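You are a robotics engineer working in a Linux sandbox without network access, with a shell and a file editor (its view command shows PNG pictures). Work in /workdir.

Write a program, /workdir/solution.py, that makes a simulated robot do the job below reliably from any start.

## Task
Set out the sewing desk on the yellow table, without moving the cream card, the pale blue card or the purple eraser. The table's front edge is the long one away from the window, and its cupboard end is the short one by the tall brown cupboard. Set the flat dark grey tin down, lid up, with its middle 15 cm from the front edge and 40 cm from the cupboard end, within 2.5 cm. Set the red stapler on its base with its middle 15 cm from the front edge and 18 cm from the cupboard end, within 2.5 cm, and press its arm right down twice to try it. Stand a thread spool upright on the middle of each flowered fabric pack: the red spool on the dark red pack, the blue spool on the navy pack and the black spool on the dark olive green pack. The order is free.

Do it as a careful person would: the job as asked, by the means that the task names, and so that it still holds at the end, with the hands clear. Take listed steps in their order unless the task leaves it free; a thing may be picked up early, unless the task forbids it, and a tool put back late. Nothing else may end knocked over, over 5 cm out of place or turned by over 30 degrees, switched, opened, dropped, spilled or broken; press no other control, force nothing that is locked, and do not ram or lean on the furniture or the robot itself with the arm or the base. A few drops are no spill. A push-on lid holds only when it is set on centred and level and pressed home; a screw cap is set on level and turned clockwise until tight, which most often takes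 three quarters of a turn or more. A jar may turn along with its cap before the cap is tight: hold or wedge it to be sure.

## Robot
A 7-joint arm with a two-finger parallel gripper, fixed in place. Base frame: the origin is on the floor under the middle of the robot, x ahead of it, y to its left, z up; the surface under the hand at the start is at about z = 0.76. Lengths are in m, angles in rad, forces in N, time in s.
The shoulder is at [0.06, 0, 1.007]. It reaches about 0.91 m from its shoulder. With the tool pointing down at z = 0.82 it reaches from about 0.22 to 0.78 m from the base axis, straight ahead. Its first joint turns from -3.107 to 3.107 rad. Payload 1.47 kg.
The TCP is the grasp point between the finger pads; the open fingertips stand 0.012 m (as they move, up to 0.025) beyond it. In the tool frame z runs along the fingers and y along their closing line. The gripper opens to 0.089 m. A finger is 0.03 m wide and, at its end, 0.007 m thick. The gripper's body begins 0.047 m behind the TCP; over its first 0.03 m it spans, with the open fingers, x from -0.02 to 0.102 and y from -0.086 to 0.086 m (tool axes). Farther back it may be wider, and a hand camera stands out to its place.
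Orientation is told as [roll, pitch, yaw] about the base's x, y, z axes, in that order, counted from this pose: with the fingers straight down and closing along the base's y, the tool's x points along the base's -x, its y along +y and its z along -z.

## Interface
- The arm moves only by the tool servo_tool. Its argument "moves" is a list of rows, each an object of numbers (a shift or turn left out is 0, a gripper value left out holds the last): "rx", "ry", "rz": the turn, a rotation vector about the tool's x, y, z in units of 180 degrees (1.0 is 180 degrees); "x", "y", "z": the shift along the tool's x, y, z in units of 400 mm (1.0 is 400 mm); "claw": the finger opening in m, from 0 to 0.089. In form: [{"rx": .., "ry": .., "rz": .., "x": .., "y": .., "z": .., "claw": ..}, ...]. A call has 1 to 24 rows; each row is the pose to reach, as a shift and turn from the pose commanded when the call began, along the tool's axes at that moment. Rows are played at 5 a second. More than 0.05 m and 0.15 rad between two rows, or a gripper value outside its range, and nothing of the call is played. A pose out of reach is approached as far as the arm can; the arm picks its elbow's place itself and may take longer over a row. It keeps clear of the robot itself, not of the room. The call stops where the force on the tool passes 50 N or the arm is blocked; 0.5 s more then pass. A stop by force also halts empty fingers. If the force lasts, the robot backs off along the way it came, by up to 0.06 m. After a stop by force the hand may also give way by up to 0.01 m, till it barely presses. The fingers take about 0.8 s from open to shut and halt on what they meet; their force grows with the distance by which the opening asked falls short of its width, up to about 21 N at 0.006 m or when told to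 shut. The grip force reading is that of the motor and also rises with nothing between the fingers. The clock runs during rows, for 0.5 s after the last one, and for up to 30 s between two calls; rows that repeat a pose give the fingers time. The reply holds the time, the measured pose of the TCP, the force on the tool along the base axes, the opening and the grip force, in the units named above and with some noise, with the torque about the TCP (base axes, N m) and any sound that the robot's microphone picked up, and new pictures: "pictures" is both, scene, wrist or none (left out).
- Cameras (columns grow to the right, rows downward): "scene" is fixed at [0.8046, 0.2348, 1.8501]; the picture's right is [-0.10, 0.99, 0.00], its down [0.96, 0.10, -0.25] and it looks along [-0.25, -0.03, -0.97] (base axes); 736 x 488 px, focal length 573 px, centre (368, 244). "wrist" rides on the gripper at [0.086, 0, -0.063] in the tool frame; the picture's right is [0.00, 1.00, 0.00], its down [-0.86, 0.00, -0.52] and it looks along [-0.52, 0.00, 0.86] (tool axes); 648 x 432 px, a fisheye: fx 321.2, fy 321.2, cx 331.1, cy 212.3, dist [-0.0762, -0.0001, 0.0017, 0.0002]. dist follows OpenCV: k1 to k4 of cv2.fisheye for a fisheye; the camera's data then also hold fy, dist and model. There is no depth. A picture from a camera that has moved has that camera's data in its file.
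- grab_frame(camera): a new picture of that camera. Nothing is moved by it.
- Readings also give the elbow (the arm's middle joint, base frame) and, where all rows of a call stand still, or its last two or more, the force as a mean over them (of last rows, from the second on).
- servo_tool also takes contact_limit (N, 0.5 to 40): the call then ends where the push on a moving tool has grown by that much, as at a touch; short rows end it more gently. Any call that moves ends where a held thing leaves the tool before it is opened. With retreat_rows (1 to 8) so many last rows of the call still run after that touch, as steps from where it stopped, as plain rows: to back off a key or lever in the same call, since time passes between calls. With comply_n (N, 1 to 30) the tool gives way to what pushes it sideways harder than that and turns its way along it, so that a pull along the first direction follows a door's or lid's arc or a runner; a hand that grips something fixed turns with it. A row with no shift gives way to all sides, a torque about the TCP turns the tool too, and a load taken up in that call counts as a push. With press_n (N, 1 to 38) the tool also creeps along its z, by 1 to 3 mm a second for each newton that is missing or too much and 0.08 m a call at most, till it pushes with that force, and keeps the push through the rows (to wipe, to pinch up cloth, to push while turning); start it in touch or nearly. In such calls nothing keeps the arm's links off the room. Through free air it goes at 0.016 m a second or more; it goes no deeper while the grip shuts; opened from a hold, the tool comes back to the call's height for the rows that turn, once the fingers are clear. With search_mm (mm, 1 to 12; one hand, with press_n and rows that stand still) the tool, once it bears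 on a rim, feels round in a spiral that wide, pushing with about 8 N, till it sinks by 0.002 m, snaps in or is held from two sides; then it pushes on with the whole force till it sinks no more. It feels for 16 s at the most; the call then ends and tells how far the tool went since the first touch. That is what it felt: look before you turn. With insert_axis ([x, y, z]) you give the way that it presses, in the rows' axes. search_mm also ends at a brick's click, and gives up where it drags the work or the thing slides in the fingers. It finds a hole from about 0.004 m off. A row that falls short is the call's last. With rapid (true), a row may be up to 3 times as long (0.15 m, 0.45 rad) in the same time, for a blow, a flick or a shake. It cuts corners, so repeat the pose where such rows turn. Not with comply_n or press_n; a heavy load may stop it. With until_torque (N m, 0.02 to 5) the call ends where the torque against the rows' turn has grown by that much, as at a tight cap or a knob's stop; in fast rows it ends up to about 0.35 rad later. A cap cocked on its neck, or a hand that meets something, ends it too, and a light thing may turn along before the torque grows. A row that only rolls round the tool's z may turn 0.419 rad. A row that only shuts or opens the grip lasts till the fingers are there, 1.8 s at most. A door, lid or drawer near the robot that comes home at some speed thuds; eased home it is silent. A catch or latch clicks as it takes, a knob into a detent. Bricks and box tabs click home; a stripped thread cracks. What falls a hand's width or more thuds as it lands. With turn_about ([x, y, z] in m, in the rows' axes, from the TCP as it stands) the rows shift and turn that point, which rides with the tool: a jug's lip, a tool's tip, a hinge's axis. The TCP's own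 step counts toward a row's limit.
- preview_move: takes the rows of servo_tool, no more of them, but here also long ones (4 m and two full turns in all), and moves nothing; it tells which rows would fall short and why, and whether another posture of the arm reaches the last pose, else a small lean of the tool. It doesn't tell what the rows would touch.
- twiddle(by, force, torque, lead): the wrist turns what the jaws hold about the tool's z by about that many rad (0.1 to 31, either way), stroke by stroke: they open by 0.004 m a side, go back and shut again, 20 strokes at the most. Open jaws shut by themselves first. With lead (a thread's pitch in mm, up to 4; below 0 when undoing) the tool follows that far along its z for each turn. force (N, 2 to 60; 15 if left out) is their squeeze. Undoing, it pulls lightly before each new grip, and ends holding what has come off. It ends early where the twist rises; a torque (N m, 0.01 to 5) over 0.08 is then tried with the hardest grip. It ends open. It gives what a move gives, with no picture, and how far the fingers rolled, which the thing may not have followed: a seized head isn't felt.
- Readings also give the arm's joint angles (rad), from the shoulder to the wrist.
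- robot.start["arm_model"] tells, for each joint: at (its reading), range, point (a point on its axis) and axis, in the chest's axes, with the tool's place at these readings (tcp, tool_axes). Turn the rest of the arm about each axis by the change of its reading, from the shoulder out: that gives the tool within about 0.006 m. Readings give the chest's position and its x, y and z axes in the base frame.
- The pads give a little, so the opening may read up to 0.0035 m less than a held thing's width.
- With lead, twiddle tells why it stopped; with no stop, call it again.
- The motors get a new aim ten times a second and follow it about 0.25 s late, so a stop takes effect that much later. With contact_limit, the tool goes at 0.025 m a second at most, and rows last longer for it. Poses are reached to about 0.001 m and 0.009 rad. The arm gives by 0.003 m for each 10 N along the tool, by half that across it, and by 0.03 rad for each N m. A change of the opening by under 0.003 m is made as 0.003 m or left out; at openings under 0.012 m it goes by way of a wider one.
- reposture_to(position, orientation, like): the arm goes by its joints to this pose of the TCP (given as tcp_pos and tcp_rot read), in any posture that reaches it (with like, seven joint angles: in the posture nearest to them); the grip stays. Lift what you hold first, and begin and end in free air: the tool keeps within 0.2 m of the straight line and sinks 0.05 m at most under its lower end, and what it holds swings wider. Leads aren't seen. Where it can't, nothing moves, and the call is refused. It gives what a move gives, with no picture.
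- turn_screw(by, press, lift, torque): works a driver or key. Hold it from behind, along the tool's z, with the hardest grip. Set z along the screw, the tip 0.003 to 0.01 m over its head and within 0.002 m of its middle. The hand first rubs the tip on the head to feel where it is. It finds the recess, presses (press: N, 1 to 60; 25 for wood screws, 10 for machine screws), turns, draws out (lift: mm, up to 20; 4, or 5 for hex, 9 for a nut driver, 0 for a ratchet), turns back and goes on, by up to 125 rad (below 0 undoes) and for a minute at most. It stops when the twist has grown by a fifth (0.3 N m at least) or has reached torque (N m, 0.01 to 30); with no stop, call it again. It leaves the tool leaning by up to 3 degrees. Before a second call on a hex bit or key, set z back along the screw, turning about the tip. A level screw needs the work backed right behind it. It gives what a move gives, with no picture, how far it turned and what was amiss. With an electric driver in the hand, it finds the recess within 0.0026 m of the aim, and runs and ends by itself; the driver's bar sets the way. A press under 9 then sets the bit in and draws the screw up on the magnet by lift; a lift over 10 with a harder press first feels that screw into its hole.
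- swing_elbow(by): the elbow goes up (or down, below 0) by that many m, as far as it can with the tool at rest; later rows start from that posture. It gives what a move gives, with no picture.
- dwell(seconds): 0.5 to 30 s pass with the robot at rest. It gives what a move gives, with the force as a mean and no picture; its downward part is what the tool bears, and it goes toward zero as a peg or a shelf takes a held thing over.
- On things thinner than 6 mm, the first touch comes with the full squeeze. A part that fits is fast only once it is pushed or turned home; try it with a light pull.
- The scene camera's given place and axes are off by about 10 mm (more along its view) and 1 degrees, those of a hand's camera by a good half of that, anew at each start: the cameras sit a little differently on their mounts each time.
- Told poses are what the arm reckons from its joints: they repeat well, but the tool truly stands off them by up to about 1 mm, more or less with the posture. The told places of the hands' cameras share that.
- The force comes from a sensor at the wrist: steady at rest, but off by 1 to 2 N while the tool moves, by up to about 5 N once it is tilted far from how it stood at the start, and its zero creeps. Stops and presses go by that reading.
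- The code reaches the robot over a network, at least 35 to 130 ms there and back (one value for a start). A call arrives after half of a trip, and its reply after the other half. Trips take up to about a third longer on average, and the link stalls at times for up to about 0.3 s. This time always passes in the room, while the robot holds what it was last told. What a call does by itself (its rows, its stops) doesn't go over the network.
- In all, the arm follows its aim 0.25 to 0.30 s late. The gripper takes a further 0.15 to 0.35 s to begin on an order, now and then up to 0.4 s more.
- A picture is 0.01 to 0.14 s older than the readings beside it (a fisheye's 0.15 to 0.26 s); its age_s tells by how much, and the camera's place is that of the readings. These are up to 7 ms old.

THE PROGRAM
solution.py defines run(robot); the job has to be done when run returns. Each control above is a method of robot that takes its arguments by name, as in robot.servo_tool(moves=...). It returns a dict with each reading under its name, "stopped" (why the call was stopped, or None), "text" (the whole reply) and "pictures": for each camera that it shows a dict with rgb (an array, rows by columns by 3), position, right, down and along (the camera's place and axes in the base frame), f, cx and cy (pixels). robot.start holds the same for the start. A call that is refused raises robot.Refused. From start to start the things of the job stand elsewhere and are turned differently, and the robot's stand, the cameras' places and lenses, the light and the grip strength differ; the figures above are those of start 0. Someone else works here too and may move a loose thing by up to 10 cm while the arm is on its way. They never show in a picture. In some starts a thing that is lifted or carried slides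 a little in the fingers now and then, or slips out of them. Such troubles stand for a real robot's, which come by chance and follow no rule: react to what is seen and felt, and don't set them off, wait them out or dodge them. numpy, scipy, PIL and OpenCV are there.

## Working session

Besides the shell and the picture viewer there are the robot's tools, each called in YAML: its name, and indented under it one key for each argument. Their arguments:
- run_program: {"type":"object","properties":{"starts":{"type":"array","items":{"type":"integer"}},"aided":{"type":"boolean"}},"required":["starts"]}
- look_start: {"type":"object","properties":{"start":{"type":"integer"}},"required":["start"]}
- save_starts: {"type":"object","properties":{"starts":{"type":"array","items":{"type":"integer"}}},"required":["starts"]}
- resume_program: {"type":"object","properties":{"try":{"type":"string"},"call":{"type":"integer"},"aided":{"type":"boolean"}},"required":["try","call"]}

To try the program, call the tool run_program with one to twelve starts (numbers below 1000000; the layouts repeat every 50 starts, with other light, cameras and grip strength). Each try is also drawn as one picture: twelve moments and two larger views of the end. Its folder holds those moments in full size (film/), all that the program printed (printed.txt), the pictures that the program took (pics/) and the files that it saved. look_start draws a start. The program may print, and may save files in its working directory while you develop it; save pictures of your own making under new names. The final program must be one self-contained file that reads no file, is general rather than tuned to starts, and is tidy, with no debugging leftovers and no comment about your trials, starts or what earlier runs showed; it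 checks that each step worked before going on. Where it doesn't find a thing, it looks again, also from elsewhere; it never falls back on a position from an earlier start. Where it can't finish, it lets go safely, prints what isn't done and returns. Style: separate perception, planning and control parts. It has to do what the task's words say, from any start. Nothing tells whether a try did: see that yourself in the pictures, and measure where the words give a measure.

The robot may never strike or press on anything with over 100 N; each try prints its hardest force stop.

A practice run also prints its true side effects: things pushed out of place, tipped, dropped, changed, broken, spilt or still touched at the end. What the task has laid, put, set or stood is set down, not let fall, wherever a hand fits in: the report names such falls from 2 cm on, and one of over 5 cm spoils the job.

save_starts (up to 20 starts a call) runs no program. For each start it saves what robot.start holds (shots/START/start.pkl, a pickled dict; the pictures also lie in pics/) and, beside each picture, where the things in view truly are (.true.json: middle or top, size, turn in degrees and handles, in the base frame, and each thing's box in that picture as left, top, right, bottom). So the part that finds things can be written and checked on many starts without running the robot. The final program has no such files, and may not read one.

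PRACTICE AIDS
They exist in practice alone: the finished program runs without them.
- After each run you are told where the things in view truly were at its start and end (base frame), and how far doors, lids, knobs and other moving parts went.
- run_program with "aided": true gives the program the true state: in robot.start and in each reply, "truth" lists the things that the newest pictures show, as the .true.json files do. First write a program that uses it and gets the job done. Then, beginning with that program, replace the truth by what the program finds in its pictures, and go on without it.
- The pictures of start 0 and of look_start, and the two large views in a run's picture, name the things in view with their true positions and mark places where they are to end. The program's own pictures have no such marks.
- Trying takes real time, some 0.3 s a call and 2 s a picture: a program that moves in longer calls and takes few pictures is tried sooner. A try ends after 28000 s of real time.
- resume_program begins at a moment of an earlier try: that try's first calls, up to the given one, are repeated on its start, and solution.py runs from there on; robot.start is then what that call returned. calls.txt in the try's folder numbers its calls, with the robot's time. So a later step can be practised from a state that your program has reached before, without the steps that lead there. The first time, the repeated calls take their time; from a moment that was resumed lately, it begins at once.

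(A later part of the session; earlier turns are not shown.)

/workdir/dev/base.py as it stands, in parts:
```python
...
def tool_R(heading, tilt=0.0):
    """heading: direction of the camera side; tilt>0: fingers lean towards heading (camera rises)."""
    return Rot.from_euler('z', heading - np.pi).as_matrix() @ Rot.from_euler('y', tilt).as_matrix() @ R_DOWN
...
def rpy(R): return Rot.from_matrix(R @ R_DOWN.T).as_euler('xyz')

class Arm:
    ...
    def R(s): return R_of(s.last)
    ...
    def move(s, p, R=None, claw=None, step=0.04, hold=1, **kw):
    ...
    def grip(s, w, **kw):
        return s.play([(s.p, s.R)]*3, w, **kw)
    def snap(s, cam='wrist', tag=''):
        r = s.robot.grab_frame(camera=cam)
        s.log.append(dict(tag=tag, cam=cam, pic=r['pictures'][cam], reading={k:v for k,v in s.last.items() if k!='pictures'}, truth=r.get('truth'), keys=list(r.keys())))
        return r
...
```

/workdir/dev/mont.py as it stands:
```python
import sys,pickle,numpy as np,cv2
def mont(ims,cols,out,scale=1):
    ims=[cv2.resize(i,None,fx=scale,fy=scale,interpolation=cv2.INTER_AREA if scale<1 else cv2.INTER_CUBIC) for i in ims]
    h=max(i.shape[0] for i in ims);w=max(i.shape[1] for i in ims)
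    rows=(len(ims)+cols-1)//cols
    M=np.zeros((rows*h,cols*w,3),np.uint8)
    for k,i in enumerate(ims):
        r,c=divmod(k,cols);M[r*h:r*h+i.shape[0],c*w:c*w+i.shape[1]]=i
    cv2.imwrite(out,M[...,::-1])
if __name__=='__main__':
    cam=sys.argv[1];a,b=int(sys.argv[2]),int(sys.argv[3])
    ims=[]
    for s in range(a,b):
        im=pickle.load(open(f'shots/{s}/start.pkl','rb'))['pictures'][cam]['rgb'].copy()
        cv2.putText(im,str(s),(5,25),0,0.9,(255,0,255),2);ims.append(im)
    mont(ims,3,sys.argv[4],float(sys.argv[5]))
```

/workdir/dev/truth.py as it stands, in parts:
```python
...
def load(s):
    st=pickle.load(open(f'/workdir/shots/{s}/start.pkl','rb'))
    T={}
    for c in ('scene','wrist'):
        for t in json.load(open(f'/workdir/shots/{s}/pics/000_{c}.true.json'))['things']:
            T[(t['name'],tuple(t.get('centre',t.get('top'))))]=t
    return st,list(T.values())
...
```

```bash
cd /workdir; ls runs/006_start0 runs/006_start0/pics | head -60; head -c 2500 runs/006_start0/printed.txt; cat > dev/showlog.py <<'E'
import sys,pickle,cv2,glob
sys.path.insert(0,'/workdir/dev')
from mont import mont
L=pickle.load(open(glob.glob(sys.argv[1]+'/**/log.pkl',recursive=True)[0],'rb'))
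idx=eval(sys.argv[2]); ims=[]
for i in idx:
    if i>=len(L):break
    im=L[i]['pic']['rgb'].copy(); cv2.putText(im,f"{i} {L[i]['tag']}",(5,20),0,0.6,(255,0,255),2); ims.append(im)
mont(ims,int(sys.argv[3]),'/workdir/dev/m.png',float(sys.argv[4]) if len(sys.argv)>4 else 1)
print([(i,l['tag']) for i,l in enumerate(L)])
E
python3 dev/showlog.py runs/006_start0 "[0,2,3,4,5,7]" 3
```

```text
runs/006_start0:
calls.txt
film
film.png
log.pkl
pics
printed.txt
solution.py

runs/006_start0/pics:
000_scene.json
000_scene.png
000_wrist.json
000_wrist.png
003_wrist.json
003_wrist.png
004_scene.json
004_scene.png
006_wrist.json
006_wrist.png
009_wrist.json
009_wrist.png
011_wrist.json
011_wrist.png
014_wrist.json
014_wrist.png
016_wrist.json
016_wrist.png
019_wrist.json
019_wrist.png
021_wrist.json
021_wrist.png
023_wrist.json
023_wrist.png
026_wrist.json
026_wrist.png
030_wrist.json
030_wrist.png
032_wrist.json
032_wrist.png
034_wrist.json
034_wrist.png
038_wrist.json
038_wrist.png
040_wrist.json
040_wrist.png
['button tin', 'yellow table', 'stapler', 'stapler arm', 'thread spool', 'red fabric pack', 'thread spool', 'navy fabric pack', 'thread spool', 'olive fabric pack', 'cream gift card', 'blue gift card', 'eraser', 'button tin lid']
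up t 1.2 p [0.3896, 0.3646, 1.1196] rot [0.0, 0.0, 0.0] F [0.0, 0.3, 0.0] T [-0.04, 0.0, 0.0] w 0.0888 0.1 q [0.808, 0.065, 0.03, 1.525, -0.002, 1.552, -2.304] stop None
rep t 4.7 p [0.4898, 0.1601, 1.12] rot [0.002, 0.402, -2.826] F [-0.2, -0.1, -0.1] T [0.02, -0.03, 0.04] w 0.0888 0.0 q [0.586, -0.382, -0.182, 2.114, -0.122, 1.007, 0.133] stop None
t: 4.7
tcp_pos: [0.4898, 0.1601, 1.12]
tcp_rot: [0.002, 0.402, -2.826]
ft_force: [-0.2, -0.1, -0.1]
wrist_torque: [0.02, -0.03, 0.04]
gripper_width: 0.0888
finger_force: 0.0
joint angles: [0.586, -0.382, -0.182, 2.114, -0.122, 1.007, 0.133]
elbow: [0.0138, -0.0419, 1.2982]
chest position: [-0.0003, 0.0001, 1.0071]
chest axes: [[1.0, 0.0, 0.0], [0.0, 1.0, 0.0], [0.0, 0.0, 1.0]]
taken
0 t 7.3 p [0.3907, -0.1404, 1.1204] rot [0.0, 0.4, -3.142] F [0.1, -0.1, -0.1] T [0.01, 0.0, 0.06] w 0.0888 0.0 q [0.286, -0.838, -0.511, 2.313, -0.339, 1.199, -0.089] stop None
1 t 9.9 p [0.6398, 0.0811, 1.0591] rot [-0.005, 0.494, -3.142] F [0.6, 0.1, 0.1] T [-0.01, 0.08, 0.04] w 0.0888 0.1 q [0.515, 0.014, -0.36, 1.946, -0.101, 0.695, 0.218] stop None
2 t 12.8 p [0.5897, 0.4095, 1.059] rot [0.007, 0.499, -2.641] F [0.1, -0.1, -0.3] T [0.02, -0.02, 0.05] w 0.0888 0.0 q [0.799, 0.302, -0.138, 1.581, -0.073, 0.771, 0.218] stop None
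3 t 15.8 p [0.4907, 0.2099, 1.0591] rot [0.006, 0.206, -1.339] F [-0.1, -0.1, -0.1] T [0.0, -0.03, -0.01] w 0.0888 0.2 q [0.49, -0.037, -0.131, 1.836, 0.206, 1.314, -1.492] stop None
4 t 19.1 p [0.4898, 0.1601, 1.0602] rot [0.002, -0.005, -2.84] F [0.1, 0.2, 0.1] T [-0.03, 0.01, 0.0] w 0.0888 0.0 q [0.419, -0.068, -0.059, 1.848, -0.007, 1.365, 0.061] stop None
5 t 22.6 p [0.5404, 0.1597, 1.0599] rot [0.003, 0.0, 1.841] F [-0.1, -0.1, 0.1] T [0.02, -0.02, 0.0] w 0.0888 0.1 q [0.387, 0.096, -0.07, 1.66, 0.007, 1.389, 1.616] stop None
button tin t 25.6 p [0.5485, 0.4847, 0.9796] rot [-0.005, 0.0, 2.177] F [0.0, -0.5, 0.0] T [0.07, 0.0, 0.0] w 0.0888 0.1 q [0.773, 1.04, 0.042, 0.417, -0.037, 1.679, 1.754] stop None
button tin t 27.1 p [0.5501, 0.4845, 0.8602] rot [0.004, 0.002, 2.187] F [0.1, -0.1, 0.1] T [0.03, 0.01, -0.01] w 0.0888 0.1 q [0.763, 0.92, 0.033, 0.976, -0.028, 1.251, 1.747] stop None
button tin t 30.5 p [0.5485, 0.4855, 0.8607] rot [0.003, 0.004, -2.533] F [0.0, 0.4, [(0, 'v0'), (1, 's0'), (2, 'v1'), (3, 'v2'), (4, 'v3'), (5, 'v4'), (6, 'v5'), (7, 'v6'), (8, 'button tinhi'), (9, 'button tinlo'), (10, 'button tinside'), (11, 'staplerhi'), (12, 'staplerlo'), (13, 'staplerside'), (14, 'packs'), (15, 'spools')]
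```

View /workdir/dev/m.png

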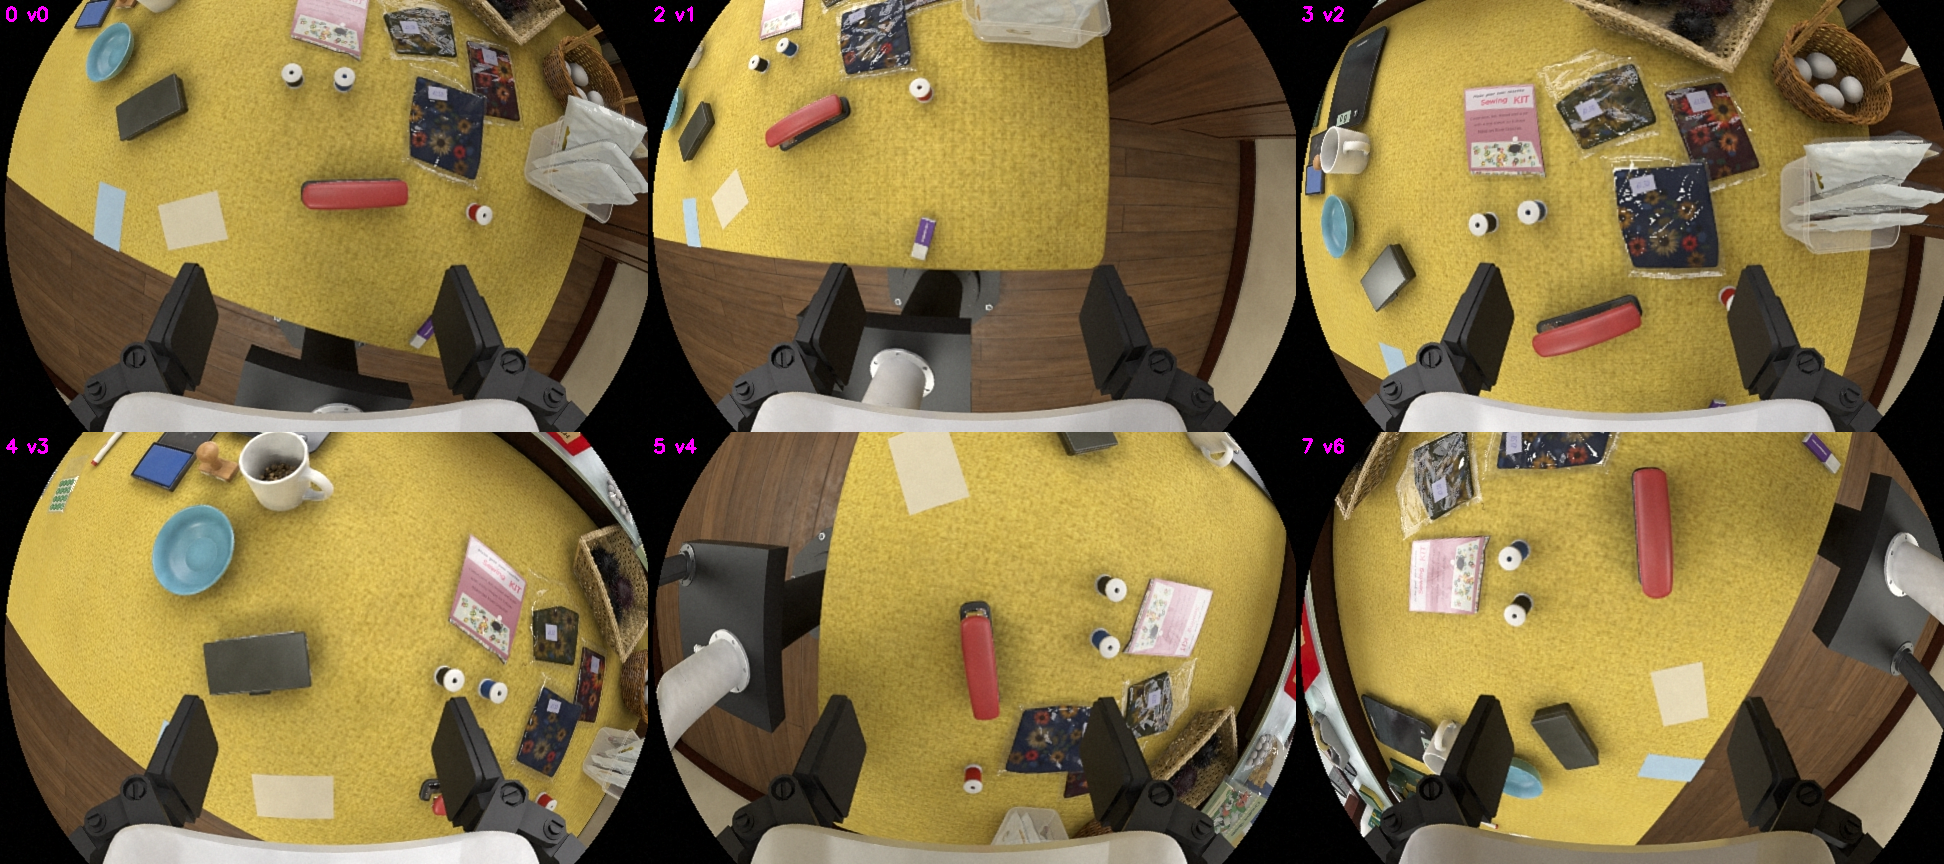

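```bash
cd /workdir; python3 dev/showlog.py runs/006_start0 "[9,10,12,13,14,15]" 3 >/dev/null
```

```text
(no output)
```

View /workdir/dev/m.png

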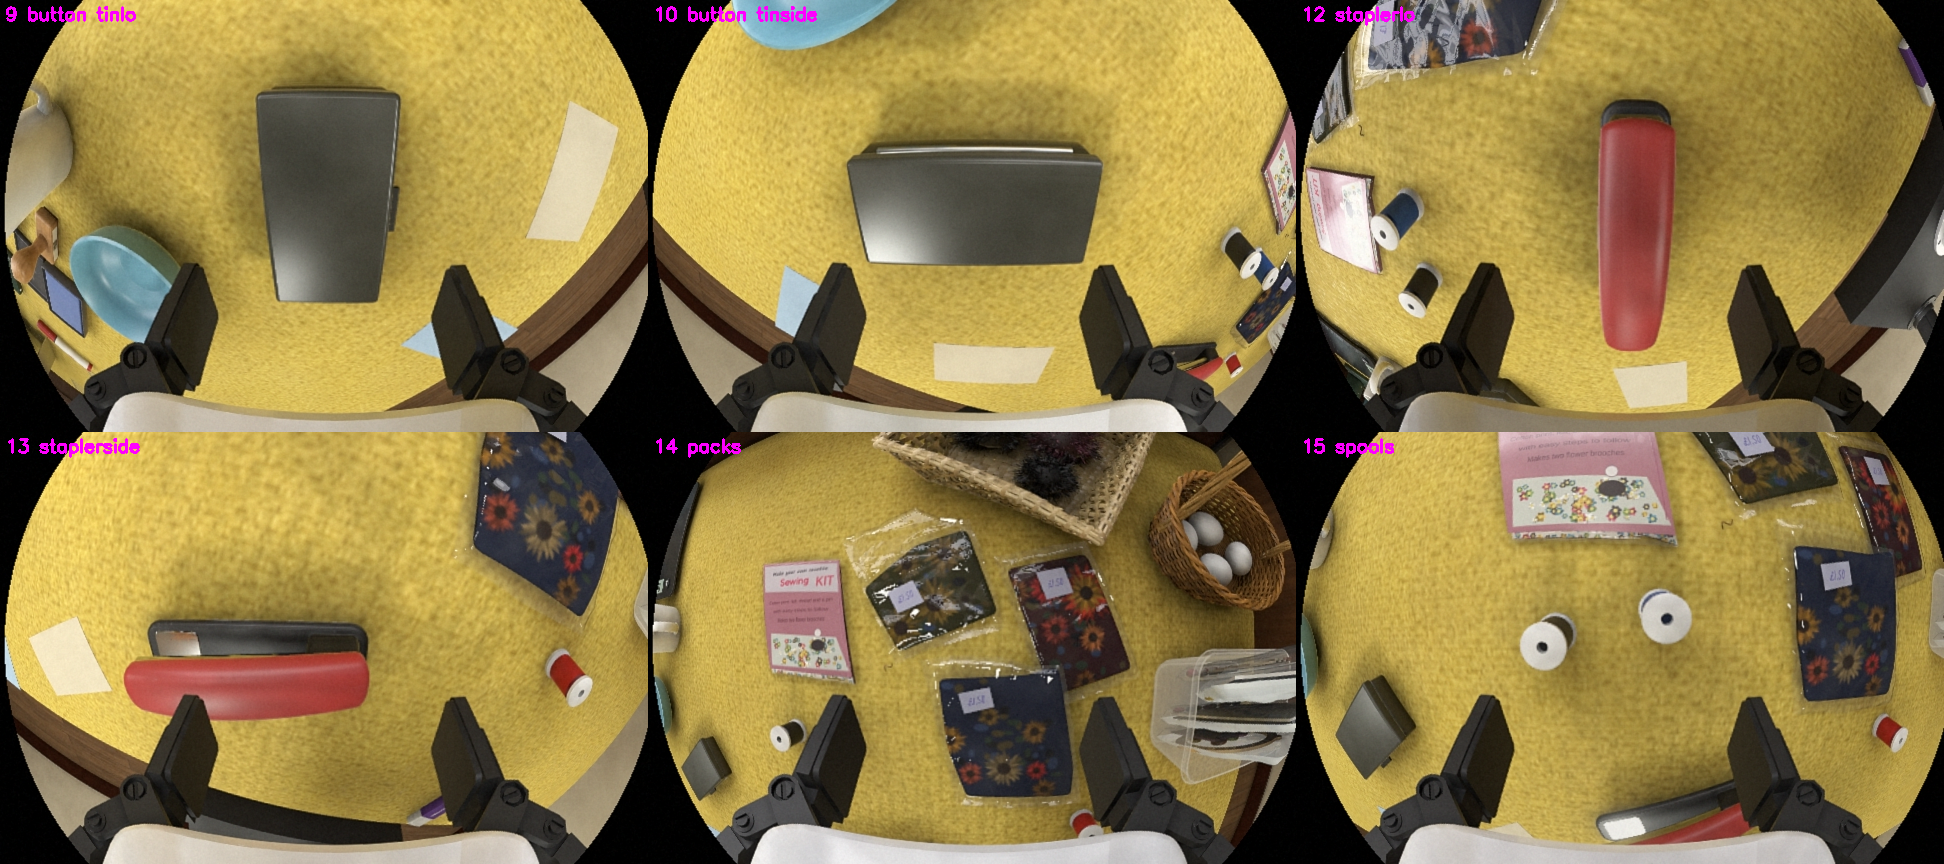

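```bash
cd /workdir; cat > dev/exp2.py <<'E'
def run(robot):
    a = Arm(robot)
    T = {t['name']: t for t in robot.start['truth']}
    tb = T['yellow table']; an = np.radians(tb['yaw']+90)
    U=np.array([np.cos(an),np.sin(an),0]);V=np.array([-np.sin(an),np.cos(an),0])
    o=np.array(tb['top'])-0.16*U-0.86*V
    W = lambda u,v,z: o+u*U+v*V+np.array([0,0,z])
    Z=np.array([0,0,1.0]); XY=np.array([1,1,0])
    def tr(names,tag):
        r=a.snap(tag=tag)
        for t in r['truth']:
            T[t['name']]=t
            if t['name'].startswith(names): print('   ',t['name'],t['centre'],t.get('yaw'),t.get('tilt'),t.get('now'))
    def say(tag):
        r=a.last; print(tag,r['tcp_pos'],r['ft_force'],r['wrist_torque'],r['gripper_width'],r['finger_force'],r['stopped'])
    try:
        a.move(a.p*[1,1,0]+[0,0,1.12])
        p = W(0.2,0.5,0.36); az=np.arctan2(p[1],p[0])
        a.last = robot.reposture_to(position=list(p), orientation=list(rpy(tool_R(az,0.4))), like=[az,0,0,1.5,0,1.0,0])
        n='stapler'
        c=np.array(T[n]['centre']); h=np.radians(T[n]['yaw'])
        d=np.array([np.cos(h+np.pi/2),np.sin(h+np.pi/2),0])
        a.move(c*XY+Z*0.9+d*0.0,tool_R(h+np.pi/2,0)); 
        a.move(c*XY+Z*0.86+d*0.06,tool_R(h+np.pi/2,-0.55)); tr(n,'side1')
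        a.move(c*XY+Z*0.9,tool_R(h,0)); tr(n,'above')
        c=np.array(T[n]['centre']); h=np.radians(T[n]['yaw'])
        a.move(c*XY+Z*0.86,tool_R(h,0),claw=0.06); 
        a.move(c*XY+Z*0.793,contact_limit=8); say('down')
        a.grip(0.0); say('grip'); tr(n,'grip')
        a.move(a.p+Z*0.03,hold=3); say('lift'); tr(n,'lift')
        g=W(0.15,0.18,0)
        a.move(g*XY+Z*0.823,tool_R(an-np.pi/2,0),hold=3); say('carried'); tr(n,'carried')
        a.move(g*XY+Z*0.785,contact_limit=3,hold=0); say('set'); print(a.last['text'][-300:]); tr(n,'set')
        a.grip(0.06); say('open')
        a.move(a.p*XY+Z*0.86); tr(n,'left')
        hd=np.array(T['stapler arm']['handles'][0]); print(T['stapler arm'])
        a.move(hd*XY+Z*0.85,claw=0.0); a.grip(0); say('shut'); tr(n,'overhandle')
        for z in np.arange(0.846,0.80,-0.003):
            a.move(hd*XY+Z*z,hold=2); say(f'press {z:.3f}')
            if a.last['ft_force'][2]>1.5 and round(z*1000)%6==0: tr('stapler arm','press')
            if abs(a.last['ft_force'][2])>40 or a.last['stopped']: break
        tr(n,'pressed')
        a.move(hd*XY+Z*0.87); say('up'); tr(n,'after')
        n='button tin'
        c=np.array(T[n]['centre']); h=np.radians(T[n]['yaw'])
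        d=np.array([np.cos(h+np.pi/2),np.sin(h+np.pi/2),0])
        a.move(c*XY+Z*0.9,tool_R(h,0),claw=0.089); tr(n,'above')
        c=np.array(T[n]['centre']); h=np.radians(T[n]['yaw'])
        e=np.array([np.cos(h),np.sin(h),0])
        a.move(c*XY+Z*0.84+e*0.09,tool_R(h,-0.45)); tr(n,'end view')
        a.move(c*XY+Z*0.84,tool_R(h,0));
        a.move(c*XY+Z*0.785,contact_limit=8); say('down'); tr(n,'down')
        a.grip(0.0); say('grip'); tr(n,'grip')
        a.move(a.p+Z*0.015,hold=3); say('lift'); tr(n,'lift')
        a.move(a.p+Z*0.015,hold=3); say('lift'); tr(n,'lift')
        g=W(0.15,0.40,0)
        a.move(g*XY+Z*0.815,hold=3); say('carried'); tr(n,'carried')
        a.move(g*XY+Z*0.778,contact_limit=3,hold=0); say('set'); tr(n,'set')
        a.grip(0.089); say('open')
        a.move(a.p*XY+Z*0.86); tr(n,'left')
    finally:
        pickle.dump(a.log, open('log.pkl','wb'))
E
cat dev/base.py dev/exp2.py > solution.py
```

```text
(no output)
```

run_program:
  starts: [2]
  aided: true

```text
start 2: the program ran to its end; ended at 75 s after 60 calls; force stops 1, the hardest at 57 N; side effects: none; picture: runs/007_start2/film.png
truly, at the start (base frame, m): button tin middle [0.457, 0.477, 0.771], turned -55.0 degrees; yellow table top [0.35, 0.52, 0.76], turned -90.0 degrees; stapler middle [0.361, 0.165, 0.776], turned -70.0 degrees; stapler arm middle [0.362, 0.164, 0.801], turned to -0.0 degrees (shut 0.0, open 9.0); thread spool middle [0.486, -0.089, 0.781], turned -2.0 degrees; red fabric pack middle [0.675, -0.035, 0.766], turned -72.0 degrees; thread spool middle [0.505, 0.201, 0.781], turned -162.0 degrees; navy fabric pack middle [0.563, 0.032, 0.773], turned -85.0 degrees; thread spool middle [0.696, 0.395, 0.781], turned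 98.0 degrees; olive fabric pack middle [0.715, 0.116, 0.766], turned -68.0 degrees; cream gift card middle [0.254, 0.374, 0.76], turned 126.0 degrees; blue gift card middle [0.24, 0.545, 0.76], turned -13.0 degrees; eraser middle [0.209, 0.027, 0.766], turned 37.0 degrees; button tin lid middle [0.457, 0.477, 0.788], turned to -0.0 degrees (shut 0.0, open 110.0); weighing bowl middle [0.535, 0.63, 0.783], turned -90.0 degrees
truly, at the end (base frame, m): button tin middle [0.342, 0.061, 0.771], turned -55.0 degrees; yellow table top [0.35, 0.52, 0.76], turned -90.0 degrees; stapler middle [0.341, -0.162, 0.776], turned -90.0 degrees; stapler arm middle [0.341, -0.163, 0.801], turned to -0.0 degrees (shut 0.0, open 9.0); thread spool middle [0.486, -0.089, 0.781], turned -2.0 degrees; red fabric pack middle [0.675, -0.035, 0.766], turned -72.0 degrees; thread spool middle [0.505, 0.201, 0.781], turned -162.0 degrees; navy fabric pack middle [0.563, 0.032, 0.773], turned -85.0 degrees; thread spool middle [0.696, 0.395, 0.781], turned 98.0 degrees; olive fabric pack middle [0.715, 0.116, 0.766], turned -68.0 degrees; cream gift card middle [0.254, 0.374, 0.76], turned 126.0 degrees; blue gift card middle [0.24, 0.545, 0.76], turned -13.0 degrees; eraser middle [0.209, 0.027, 0.766], turned 37.0 degrees; button tin lid middle [0.342, 0.061, 0.788], turned to 0.0 degrees (shut 0.0, open 110.0); yarn scrap middle [0.625, 0.147, 0.761], turned -90.0 degrees; dream catcher kit middle [0.559, -0.214, 0.86], turned -90.0 degrees
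truly, parts that move: stapler arm turns from 0 (shut) to 9 (open) degrees: -0 at the start, -0 to 9 on the way, -0 at the end; button tin lid turns from 0 (shut) to 110 (open) degrees: -0 at the start, -0 to 1.4 on the way, 0 at the end
 0.08, -0.04] 0.0 21.4 None
    stapler arm [0.34, -0.16, 0.792] None None 9.0
press 0.825 [0.3417, -0.1198, 0.8293] [-5.1, 7.3, 19.0] [-0.12, 0.12, -0.08] 0.0 21.3 None
press 0.822 [0.3419, -0.1199, 0.8292] [-10.2, 10.5, 36.3] [-0.25, 0.24, -0.14] 0.0 20.9 None
    stapler arm [0.341, -0.161, 0.792] None None 9.0
press 0.819 [0.3422, -0.1201, 0.8296] [-2.6, 0.7, 5.4] [-0.04, 0.1, -0.04] 0.0 20.4 stopped in row 2: the force on the tool passed its limit at 57 N (the readings are from after the stop); the commanded pose is now the measured one
    stapler [0.341, -0.162, 0.776] -90.0 0 None
    stapler arm [0.341, -0.161, 0.792] None None 9.0
up [0.3413, -0.1203, 0.8693] [0.0, -0.1, -0.1] [0.02, 0.01, 0.0] 0.0 21.7 None
    stapler [0.341, -0.162, 0.776] -90.0 0 None
    stapler arm [0.341, -0.163, 0.801] None None -0.0
    button tin [0.457, 0.477, 0.771] -55.0 0 None
    button tin lid [0.457, 0.477, 0.788] None None -0.0
    button tin [0.457, 0.477, 0.771] -55.0 0 None
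    button tin lid [0.457, 0.477, 0.788] None None -0.0
down [0.4578, 0.4763, 0.785] [-0.1, -0.2, 0.0] [0.04, -0.01, 0.01] 0.0888 0.1 None
    button tin [0.457, 0.477, 0.771] -55.0 0 None
    button tin lid [0.457, 0.477, 0.788] None None -0.0
grip [0.4578, 0.4764, 0.7855] [-0.4, -0.6, 2.4] [0.05, 0.0, 0.02] 0.0708 26.9 None
    button tin [0.459, 0.478, 0.771] -55.0 0 None
    button tin lid [0.459, 0.478, 0.788] None None -0.0
lift [0.4575, 0.4765, 0.7993] [0.1, 0.0, -1.5] [0.01, 0.02, 0.0] 0.0708 26.8 None
    button tin [0.459, 0.479, 0.785] -55.0 1 None
    button tin lid [0.459, 0.478, 0.803] None None 1.3
lift [0.4572, 0.477, 0.8147] [0.0, -0.1, -1.2] [0.02, 0.0, 0.0] 0.0708 26.8 None
    button tin [0.459, 0.479, 0.8] -55.0 1 None
    button tin lid [0.459, 0.479, 0.818] None None 1.4
carried [0.3403, 0.0598, 0.8155] [0.3, 0.1, -1.2] [0.0, 0.05, 0.0] 0.0703 27.5 None
    button tin [0.342, 0.062, 0.801] -55.0 1 None
    button tin lid [0.342, 0.061, 0.82] None None 1.2
set [0.3405, 0.0593, 0.7847] [-0.1, 0.6, -0.6] [-0.07, -0.01, -0.01] 0.0703 26.2 stopped in row 1: the force on the tool changed by as much as was asked; the commanded pose now lies on the row's line, as far along as the tool got
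    button tin [0.342, 0.061, 0.771] -55.0 0 None
    button tin lid [0.342, 0.061, 0.788] None None -0.0
open [0.3403, 0.0593, 0.7846] [0.1, 0.0, 0.0] [0.01, 0.01, 0.0] 0.0888 0.1 None
    button tin [0.342, 0.061, 0.771] -55.0 0 None
    button tin lid [0.342, 0.061, 0.788] None None 0.0
```

```bash
cd /workdir; head -48 runs/007_start2/printed.txt | cut -c1-220; python3 dev/showlog.py runs/007_start2 "[0,2,3,7,-10,-8,-6,-5,-3]" 3
```

```text
    stapler [0.361, 0.165, 0.776] -70.0 0 None
    stapler arm [0.362, 0.164, 0.801] None None -0.0
    stapler [0.361, 0.165, 0.776] -70.0 0 None
    stapler arm [0.362, 0.164, 0.801] None None -0.0
down [0.3609, 0.1648, 0.7921] [0.1, 0.1, 0.1] [-0.01, 0.01, 0.0] 0.0599 0.1 None
grip [0.3612, 0.1649, 0.7922] [-0.2, 0.1, 0.3] [-0.02, -0.02, 0.02] 0.0347 26.2 None
    stapler [0.361, 0.165, 0.776] -70.0 0 None
    stapler arm [0.362, 0.164, 0.801] None None -0.0
lift [0.3612, 0.1648, 0.8221] [0.1, 0.1, -2.4] [0.01, 0.02, 0.0] 0.0347 26.6 None
    stapler [0.361, 0.165, 0.806] -70.0 0 None
    stapler arm [0.362, 0.164, 0.831] None None -0.0
carried [0.3392, -0.16, 0.8227] [0.0, 0.3, -2.2] [-0.02, 0.01, 0.0] 0.0347 26.4 None
    stapler [0.339, -0.16, 0.807] -90.0 0 None
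    stapler arm [0.339, -0.161, 0.832] None None -0.0
set [0.3403, -0.1602, 0.7923] [0.1, 0.0, -2.1] [0.03, 0.01, 0.0] 0.0347 26.8 stopped in row 1: the force on the tool changed by as much as was asked; the commanded pose now lies on the row's line, as far along as the too
a turn about the tool's z of: [2.793, -4.014]
chest position: [0.0002, -0.0001, 1.0069]
chest axes: [[1.0, 0.0, 0.0], [0.0, 1.0, 0.0], [0.0, 0.0, 1.0]]
stopped in row 1: the force on the tool changed by as much as was asked; the commanded pose now lies on the row's line, as far along as the tool got
    stapler [0.34, -0.16, 0.776] -90.0 0 None
    stapler arm [0.34, -0.162, 0.801] None None -0.0
open [0.3403, -0.1602, 0.7924] [0.0, -0.1, 0.1] [0.02, 0.0, 0.0] 0.0596 0.0 None
    stapler [0.34, -0.16, 0.776] -90.0 0 None
    stapler arm [0.34, -0.162, 0.801] None None -0.0
{'name': 'stapler arm', 'centre': [0.34, -0.162, 0.801], 'handles': [[0.341, -0.12, 0.816]], 'moves': 'turns', 'axis': [-1.0, 0.01, 0.0], 'pivot': [0.34, -0.219, 0.784], 'now': -0.0, 'shut_open': [0.0, 9.0]}
shut [0.3406, -0.1204, 0.8494] [0.0, 0.0, 0.1] [0.0, 0.01, 0.01] 0.0 21.6 None
    stapler [0.34, -0.16, 0.776] -90.0 0 None
    stapler arm [0.34, -0.162, 0.801] None None -0.0
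press 0.846 [0.3411, -0.119, 0.8465] [0.2, -0.1, 0.0] [0.02, 0.03, 0.01] 0.0 21.8 None
press 0.843 [0.3409, -0.1207, 0.8432] [0.0, 0.2, 0.3] [-0.01, -0.01, 0.01] 0.0 21.7 None
press 0.840 [0.341, -0.1198, 0.8398] [1.7, 0.1, 2.2] [-0.03, -0.01, 0.03] 0.0 21.2 None
    stapler arm [0.34, -0.161, 0.799] None None 2.2
press 0.837 [0.3412, -0.1194, 0.8376] [0.5, 1.9, 3.4] [0.02, 0.01, 0.01] 0.0 21.0 None
press 0.834 [0.3409, -0.1202, 0.8345] [0.9, 2.2, 4.4] [0.0, -0.02, 0.02] 0.0 20.8 None
    stapler arm [0.34, -0.16, 0.795] None None 5.7
press 0.831 [0.3409, -0.1199, 0.831] [0.1, 3.9, 5.6] [0.01, 0.0, 0.01] 0.0 21.3 None
press 0.828 [0.3415, -0.1197, 0.8295] [-2.8, 4.2, 9.4] [-0.04, 0.08, -0.04] 0.0 21.4 None
    stapler arm [0.34, -0.16, 0.792] None None 9.0
press 0.825 [0.3417, -0.1198, 0.8293] [-5.1, 7.3, 19.0] [-0.12, 0.12, -0.08] 0.0 21.3 None
press 0.822 [0.3419, -0.1199, 0.8292] [-10.2, 10.5, 36.3] [-0.25, 0.24, -0.14] 0.0 20.9 None
    stapler arm [0.341, -0.161, 0.792] None None 9.0
press 0.819 [0.3422, -0.1201, 0.8296] [-2.6, 0.7, 5.4] [-0.04, 0.1, -0.04] 0.0 20.4 stopped in row 2: the force on the tool passed its limit at 57 N (the readings are from after the stop); the commanded pose is now the m
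    stapler [0.341, -0.162, 0.776] -90.0 0 None
    stapler arm [0.341, -0.161, 0.792] None None 9.0
up [0.3413, -0.1203, 0.8693] [0.0, -0.1, -0.1] [0.02, 0.01, 0.0] 0.0 21.7 None
    stapler [0.341, -0.162, 0.776] -90.0 0 None
    stapler arm [0.341, -0.163, 0.801] None None -0.0
    button tin [0.457, 0.477, 0.771] -55.0 0 None
[(0, 'side1'), (1, 'above'), (2, 'grip'), (3, 'lift'), (4, 'carried'), (5, 'set'), (6, 'left'), (7, 'overhandle'), (8, 'press'), (9, 'press'), (10, 'press'), (11, 'press'), (12, 'pressed'), (13, 'after'), (14, 'above'), (15, 'end view'), (16, 'down'), (17, 'grip'), (18, 'lift'), (19, 'lift'), (20, 'carried'), (21, 'set'), (22, 'left')]
```

View /workdir/dev/m.png

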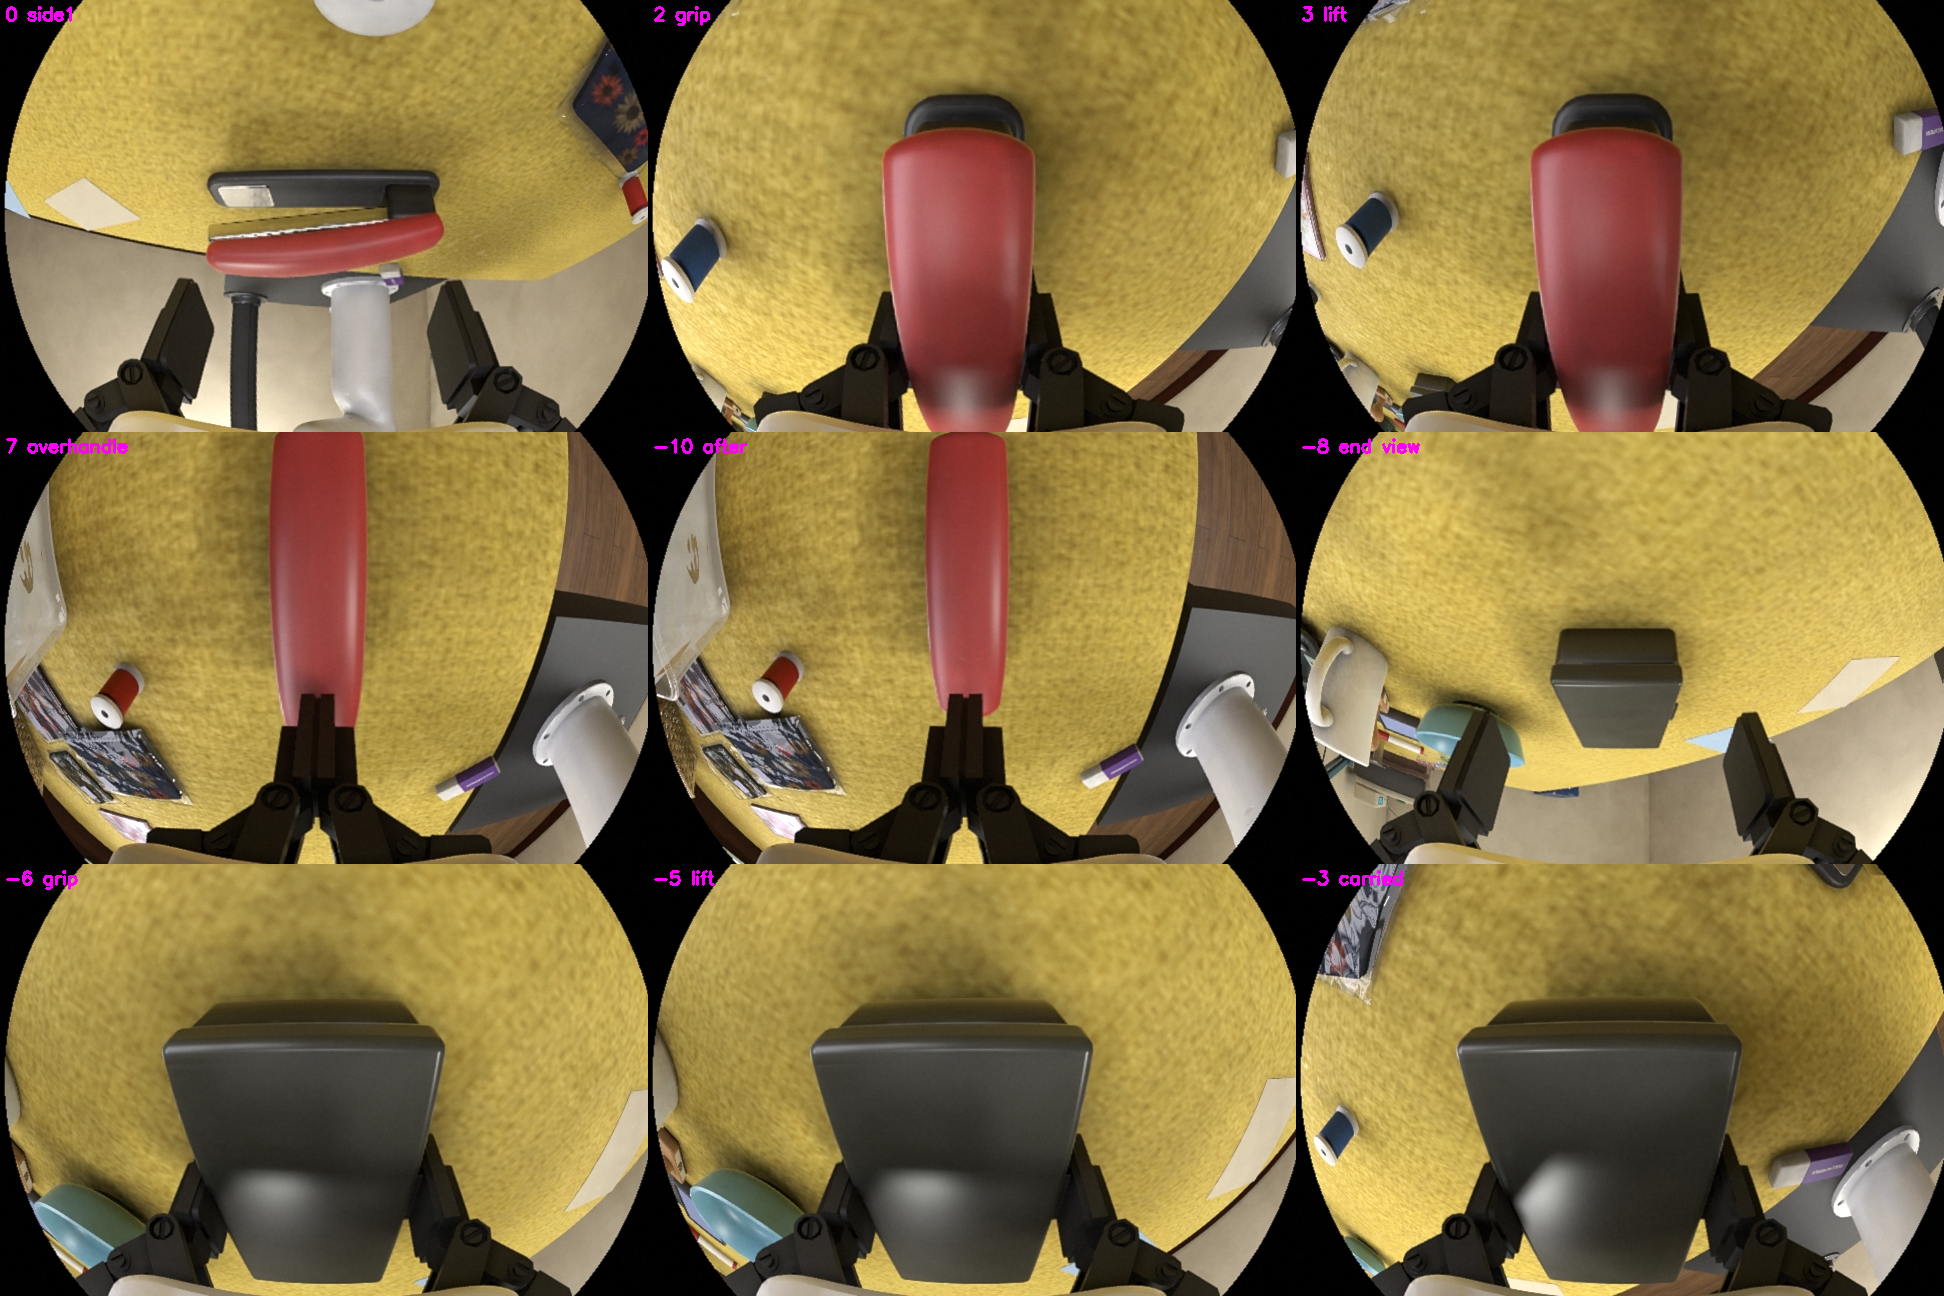

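```bash
cd /workdir; cat > dev/t_cal.py <<'E'
import sys,pickle,time;sys.path.insert(0,'dev')
import numpy as np,cv2
from scipy.optimize import least_squares
from scipy.spatial.transform import Rotation as Rot
from mont import mont
Z0=0.76
class View:
    def __init__(s,pic):
        s.rgb=pic['rgb'];s.p0=np.array(pic['position'],float)
        A=np.array([pic['right'],pic['down'],pic['along']],float).T
        u,_,vt=np.linalg.svd(A);s.R0=u@vt
        s.f=pic['f'];s.c=np.array([pic['cx'],pic['cy']]);s.k=pic.get('dist');s.set(np.zeros(6))
    def set(s,e):
        s.p=s.p0+s.R0@e[:3];s.R=s.R0@Rot.from_rotvec(e[3:]).as_matrix()
    def project(s,P):
        q=(P-s.p)@s.R;r=np.hypot(q[...,0],q[...,1])+1e-12
        if s.k is None: return s.c+s.f*q[...,:2]/q[...,2:]
        th=np.arctan2(r,q[...,2]);t2=th*th;k=s.k
        d=th*(1+t2*(k[0]+t2*(k[1]+t2*(k[2]+t2*k[3]))))
        return s.c+s.f*q[...,:2]*(d/r)[...,None]
    def rays(s,px):
        m=(px-s.c)/s.f
        if s.k is None: q=np.concatenate([m,np.ones_like(m[...,:1])],-1)
        else:
            d=np.linalg.norm(m,axis=-1)+1e-12;th=d.copy();k=s.k
            for _ in range(8):
                t2=th*th;th=d/(1+t2*(k[0]+t2*(k[1]+t2*(k[2]+t2*k[3]))))
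            q=np.concatenate([m*(np.sin(th)/d)[...,None],np.cos(th)[...,None]],-1)
        return q@s.R.T
    def ground(s,px,z=Z0):
        r=s.rays(px);return s.p+r*((z-s.p[2])/r[...,2])[...,None]
if __name__=='__main__':
    L=pickle.load(open('runs/006_start0/log.pkl','rb'))
    V=[View(L[i]['pic']) for i in (0,2,3,4,5,6,7,1)]
    res=0.0015
    xs=np.arange(0.25,0.95,res);ys=np.arange(-0.38,0.7,res)
    G=np.stack(np.meshgrid(xs,ys,indexing='ij')+(np.full((len(xs),len(ys)),Z0),),-1)
    ims=[]
    for v in V:
        px=v.project(G).astype(np.float32)
        ims.append(cv2.remap(v.rgb,px[...,0],px[...,1],cv2.INTER_CUBIC))
    mont([ims[i] for i in (0,2,5,7)],2,'dev/m.png')
    def hp(im):
        g=np.log(im.astype(np.float32).sum(-1)+10)
        return cv2.GaussianBlur(g,(0,0),0.8)-cv2.GaussianBlur(g,(0,0),4)
    H=[hp(i) for i in ims]
    for (i,j) in ((0,2),(0,5),(2,6),(0,7)):
        out=[]
        for a,b in ((130,300),(130,420),(200,380),(130,250),(220,500),(100,350)):
            t=H[i][a-20:a+20,b-20:b+20];w=H[j][a-45:a+45,b-45:b+45]
            c=cv2.matchTemplate(w,t,cv2.TM_CCOEFF_NORMED);_,m,_,l=cv2.minMaxLoc(c)
            out.append((round(m,2),l[1]-25,l[0]-25))
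        print(i,j,out)
E
python3 dev/t_cal.py
```

```text
0 2 [(0.93, 4, -1), (0.17, 2, -21), (0.5, 3, -1), (0.85, 4, -1), (0.92, 3, -1), (0.93, 4, -1)]
0 5 [(0.89, -1, 0), (0.93, -1, -1), (0.52, -2, -1), (0.87, -1, 0), (0.22, -20, -21), (0.91, -1, -1)]
2 6 [(0.91, -3, -2), (0.22, -16, 11), (0.44, 1, 7), (0.25, -15, 18), (0.91, -2, -3), (0.92, -2, -2)]
0 7 [(0.86, -10, -2), (0.82, -11, 2), (0.52, -12, -9), (0.8, -10, -4), (0.84, -7, 5), (0.66, -11, 0)]
```

View /workdir/dev/m.png

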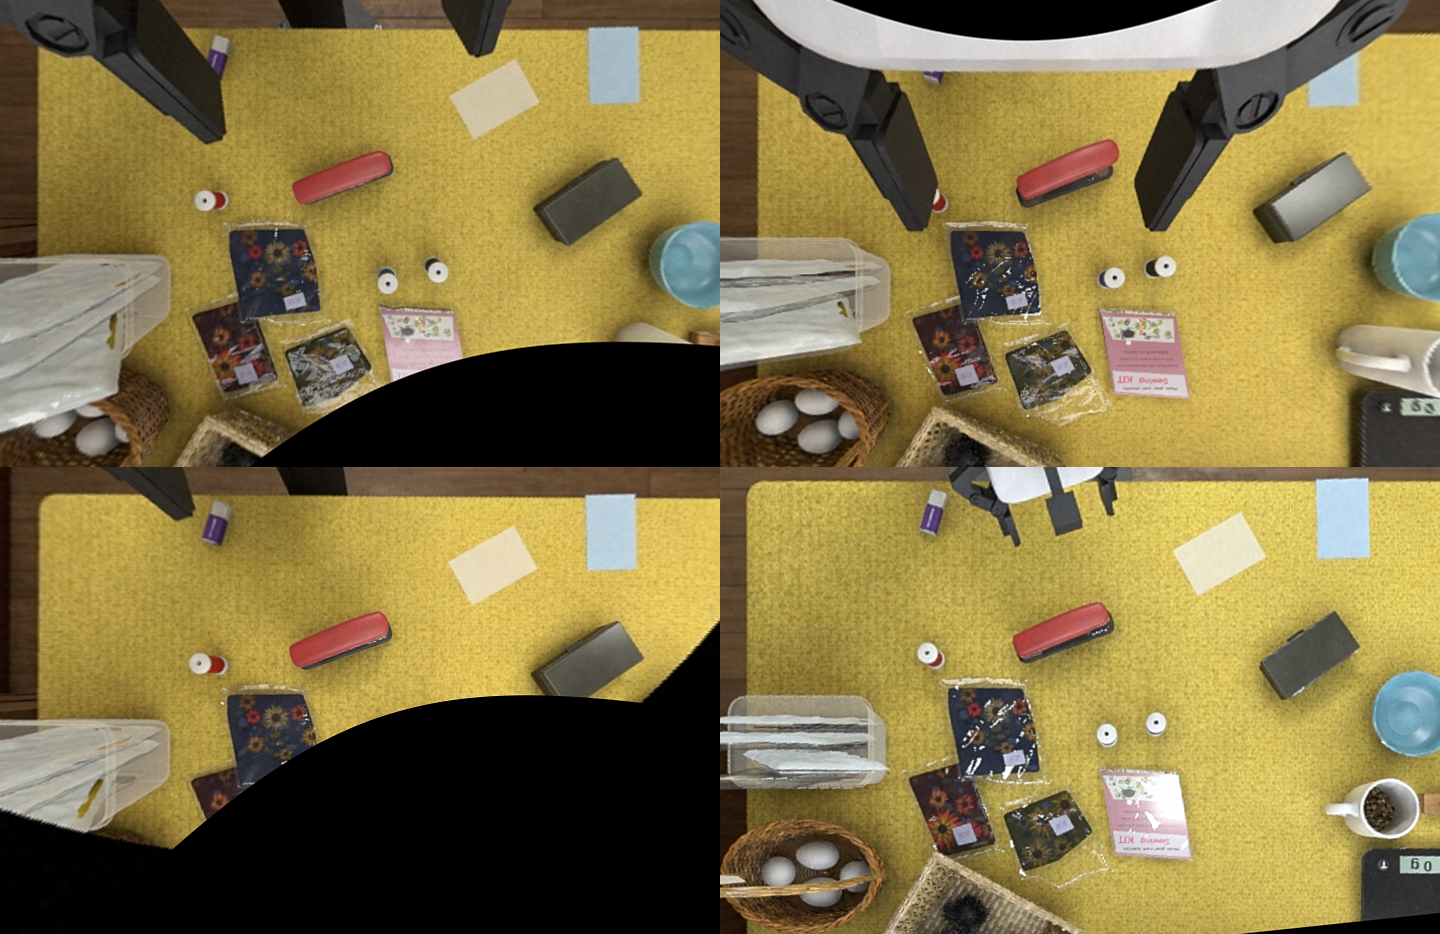

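```bash
cd /workdir; cat > dev/t_cal2.py <<'E'
from t_cal import *
import itertools
L=pickle.load(open('runs/006_start0/log.pkl','rb'))
def cloth_mask(rgb):
    f=cv2.GaussianBlur(rgb.astype(np.float32),(0,0),1)+1
    return (f[...,2]/f[...,1]<0.55)&(f[...,1]/f[...,0]>0.72)&(f[...,1]>70)
res=0.0015
xs=np.arange(0.25,0.95,res);ys=np.arange(-0.38,0.7,res)
G=np.stack(np.meshgrid(xs,ys,indexing='ij')+(np.full((len(xs),len(ys)),Z0),),-1)
def calib(V):
    x=np.zeros(12)
    for it,reach in enumerate((24,4)):
        H=[];M=[]
        for v in V:
            px=v.project(G).astype(np.float32)
            g=np.log(cv2.remap(v.rgb,px[...,0],px[...,1],cv2.INTER_CUBIC).astype(np.float32)[...,:2].sum(-1)+10)
            H.append(cv2.GaussianBlur(g,(0,0),1.0)-cv2.GaussianBlur(g,(0,0),4))
            m=cv2.remap(cloth_mask(v.rgb).astype(np.float32),px[...,0],px[...,1],cv2.INTER_LINEAR)
            m*=np.linalg.norm(G-v.p,axis=-1)<1.6*(v.p[2]-Z0)
            M.append(cv2.blur(m,(40,40))>0.99)
        pairs=[]
        for i,j in itertools.combinations(range(len(V)),2):
            A=[];B=[];h=16
            for a in range(h+reach,len(xs)-h-reach,24):
                for b in range(h+reach,len(ys)-h-reach,24):
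                    if not(M[i][a,b] and M[j][a,b]):continue
                    c=cv2.matchTemplate(H[j][a-h-reach:a+h+reach+1,b-h-reach:b+h+reach+1],H[i][a-h:a+h+1,b-h:b+h+1],cv2.TM_CCOEFF_NORMED)
                    _,m,_,(lb,la)=cv2.minMaxLoc(c)
                    if m<0.6 or min(la,lb)==0 or max(la,lb)==2*reach:continue
                    sub=lambda l,m,r:0.5*(l-r)/(l-2*m+r)
                    d=np.array([la-reach+sub(*c[la-1:la+2,lb]),lb-reach+sub(*c[la,lb-1:lb+2]),0])*res
                    A.append(G[a,b]);B.append(G[a,b]+d)
            if A:pairs.append((i,j,V[i].project(np.array(A)),V[j].project(np.array(B))))
        def resid(x,prior=True):
            for v in V:v.set(x[:6] if v.k is not None else x[6:])
            r=[(V[i].ground(a)-V[j].ground(b))[:,:2].ravel()*1000 for i,j,a,b in pairs]
            if not prior:return r
            return np.concatenate(r+[x/np.tile([.01,.01,.01,.02,.02,.02],2)])
        o=least_squares(resid,x,loss='soft_l1',f_scale=0.5,x_scale=0.01);x=o.x
        r=resid(x,False)
        print(it,sum(len(a) for a in r)//2,np.round(x*1000,1),np.sqrt(np.mean(np.concatenate(r)**2)))
    print([(i,j,len(q)//2,*np.round(q.reshape(-1,2).mean(0),2).tolist()) for (i,j,_,_),q in zip(pairs,r)])
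    return x
for idx in ((0,2,3,4,5,6,7,1),(2,3,4,5,1),(2,3,4,7,1),(0,6,7,1),(2,3,4,1)):
    t=time.time();calib([View(L[i]['pic']) for i in idx]);print(time.time()-t)
E
cd /workdir; PYTHONPATH=dev python3 dev/t_cal2.py | cut -c1-600
```

```text
Traceback (most recent call last):
  File "/workdir/dev/t_cal2.py", line 1, in <module>
    from t_cal import *
  File "/workdir/dev/t_cal.py", line 2, in <module>
    import numpy as np,cv2
ModuleNotFoundError: No module named 'cv2'
```

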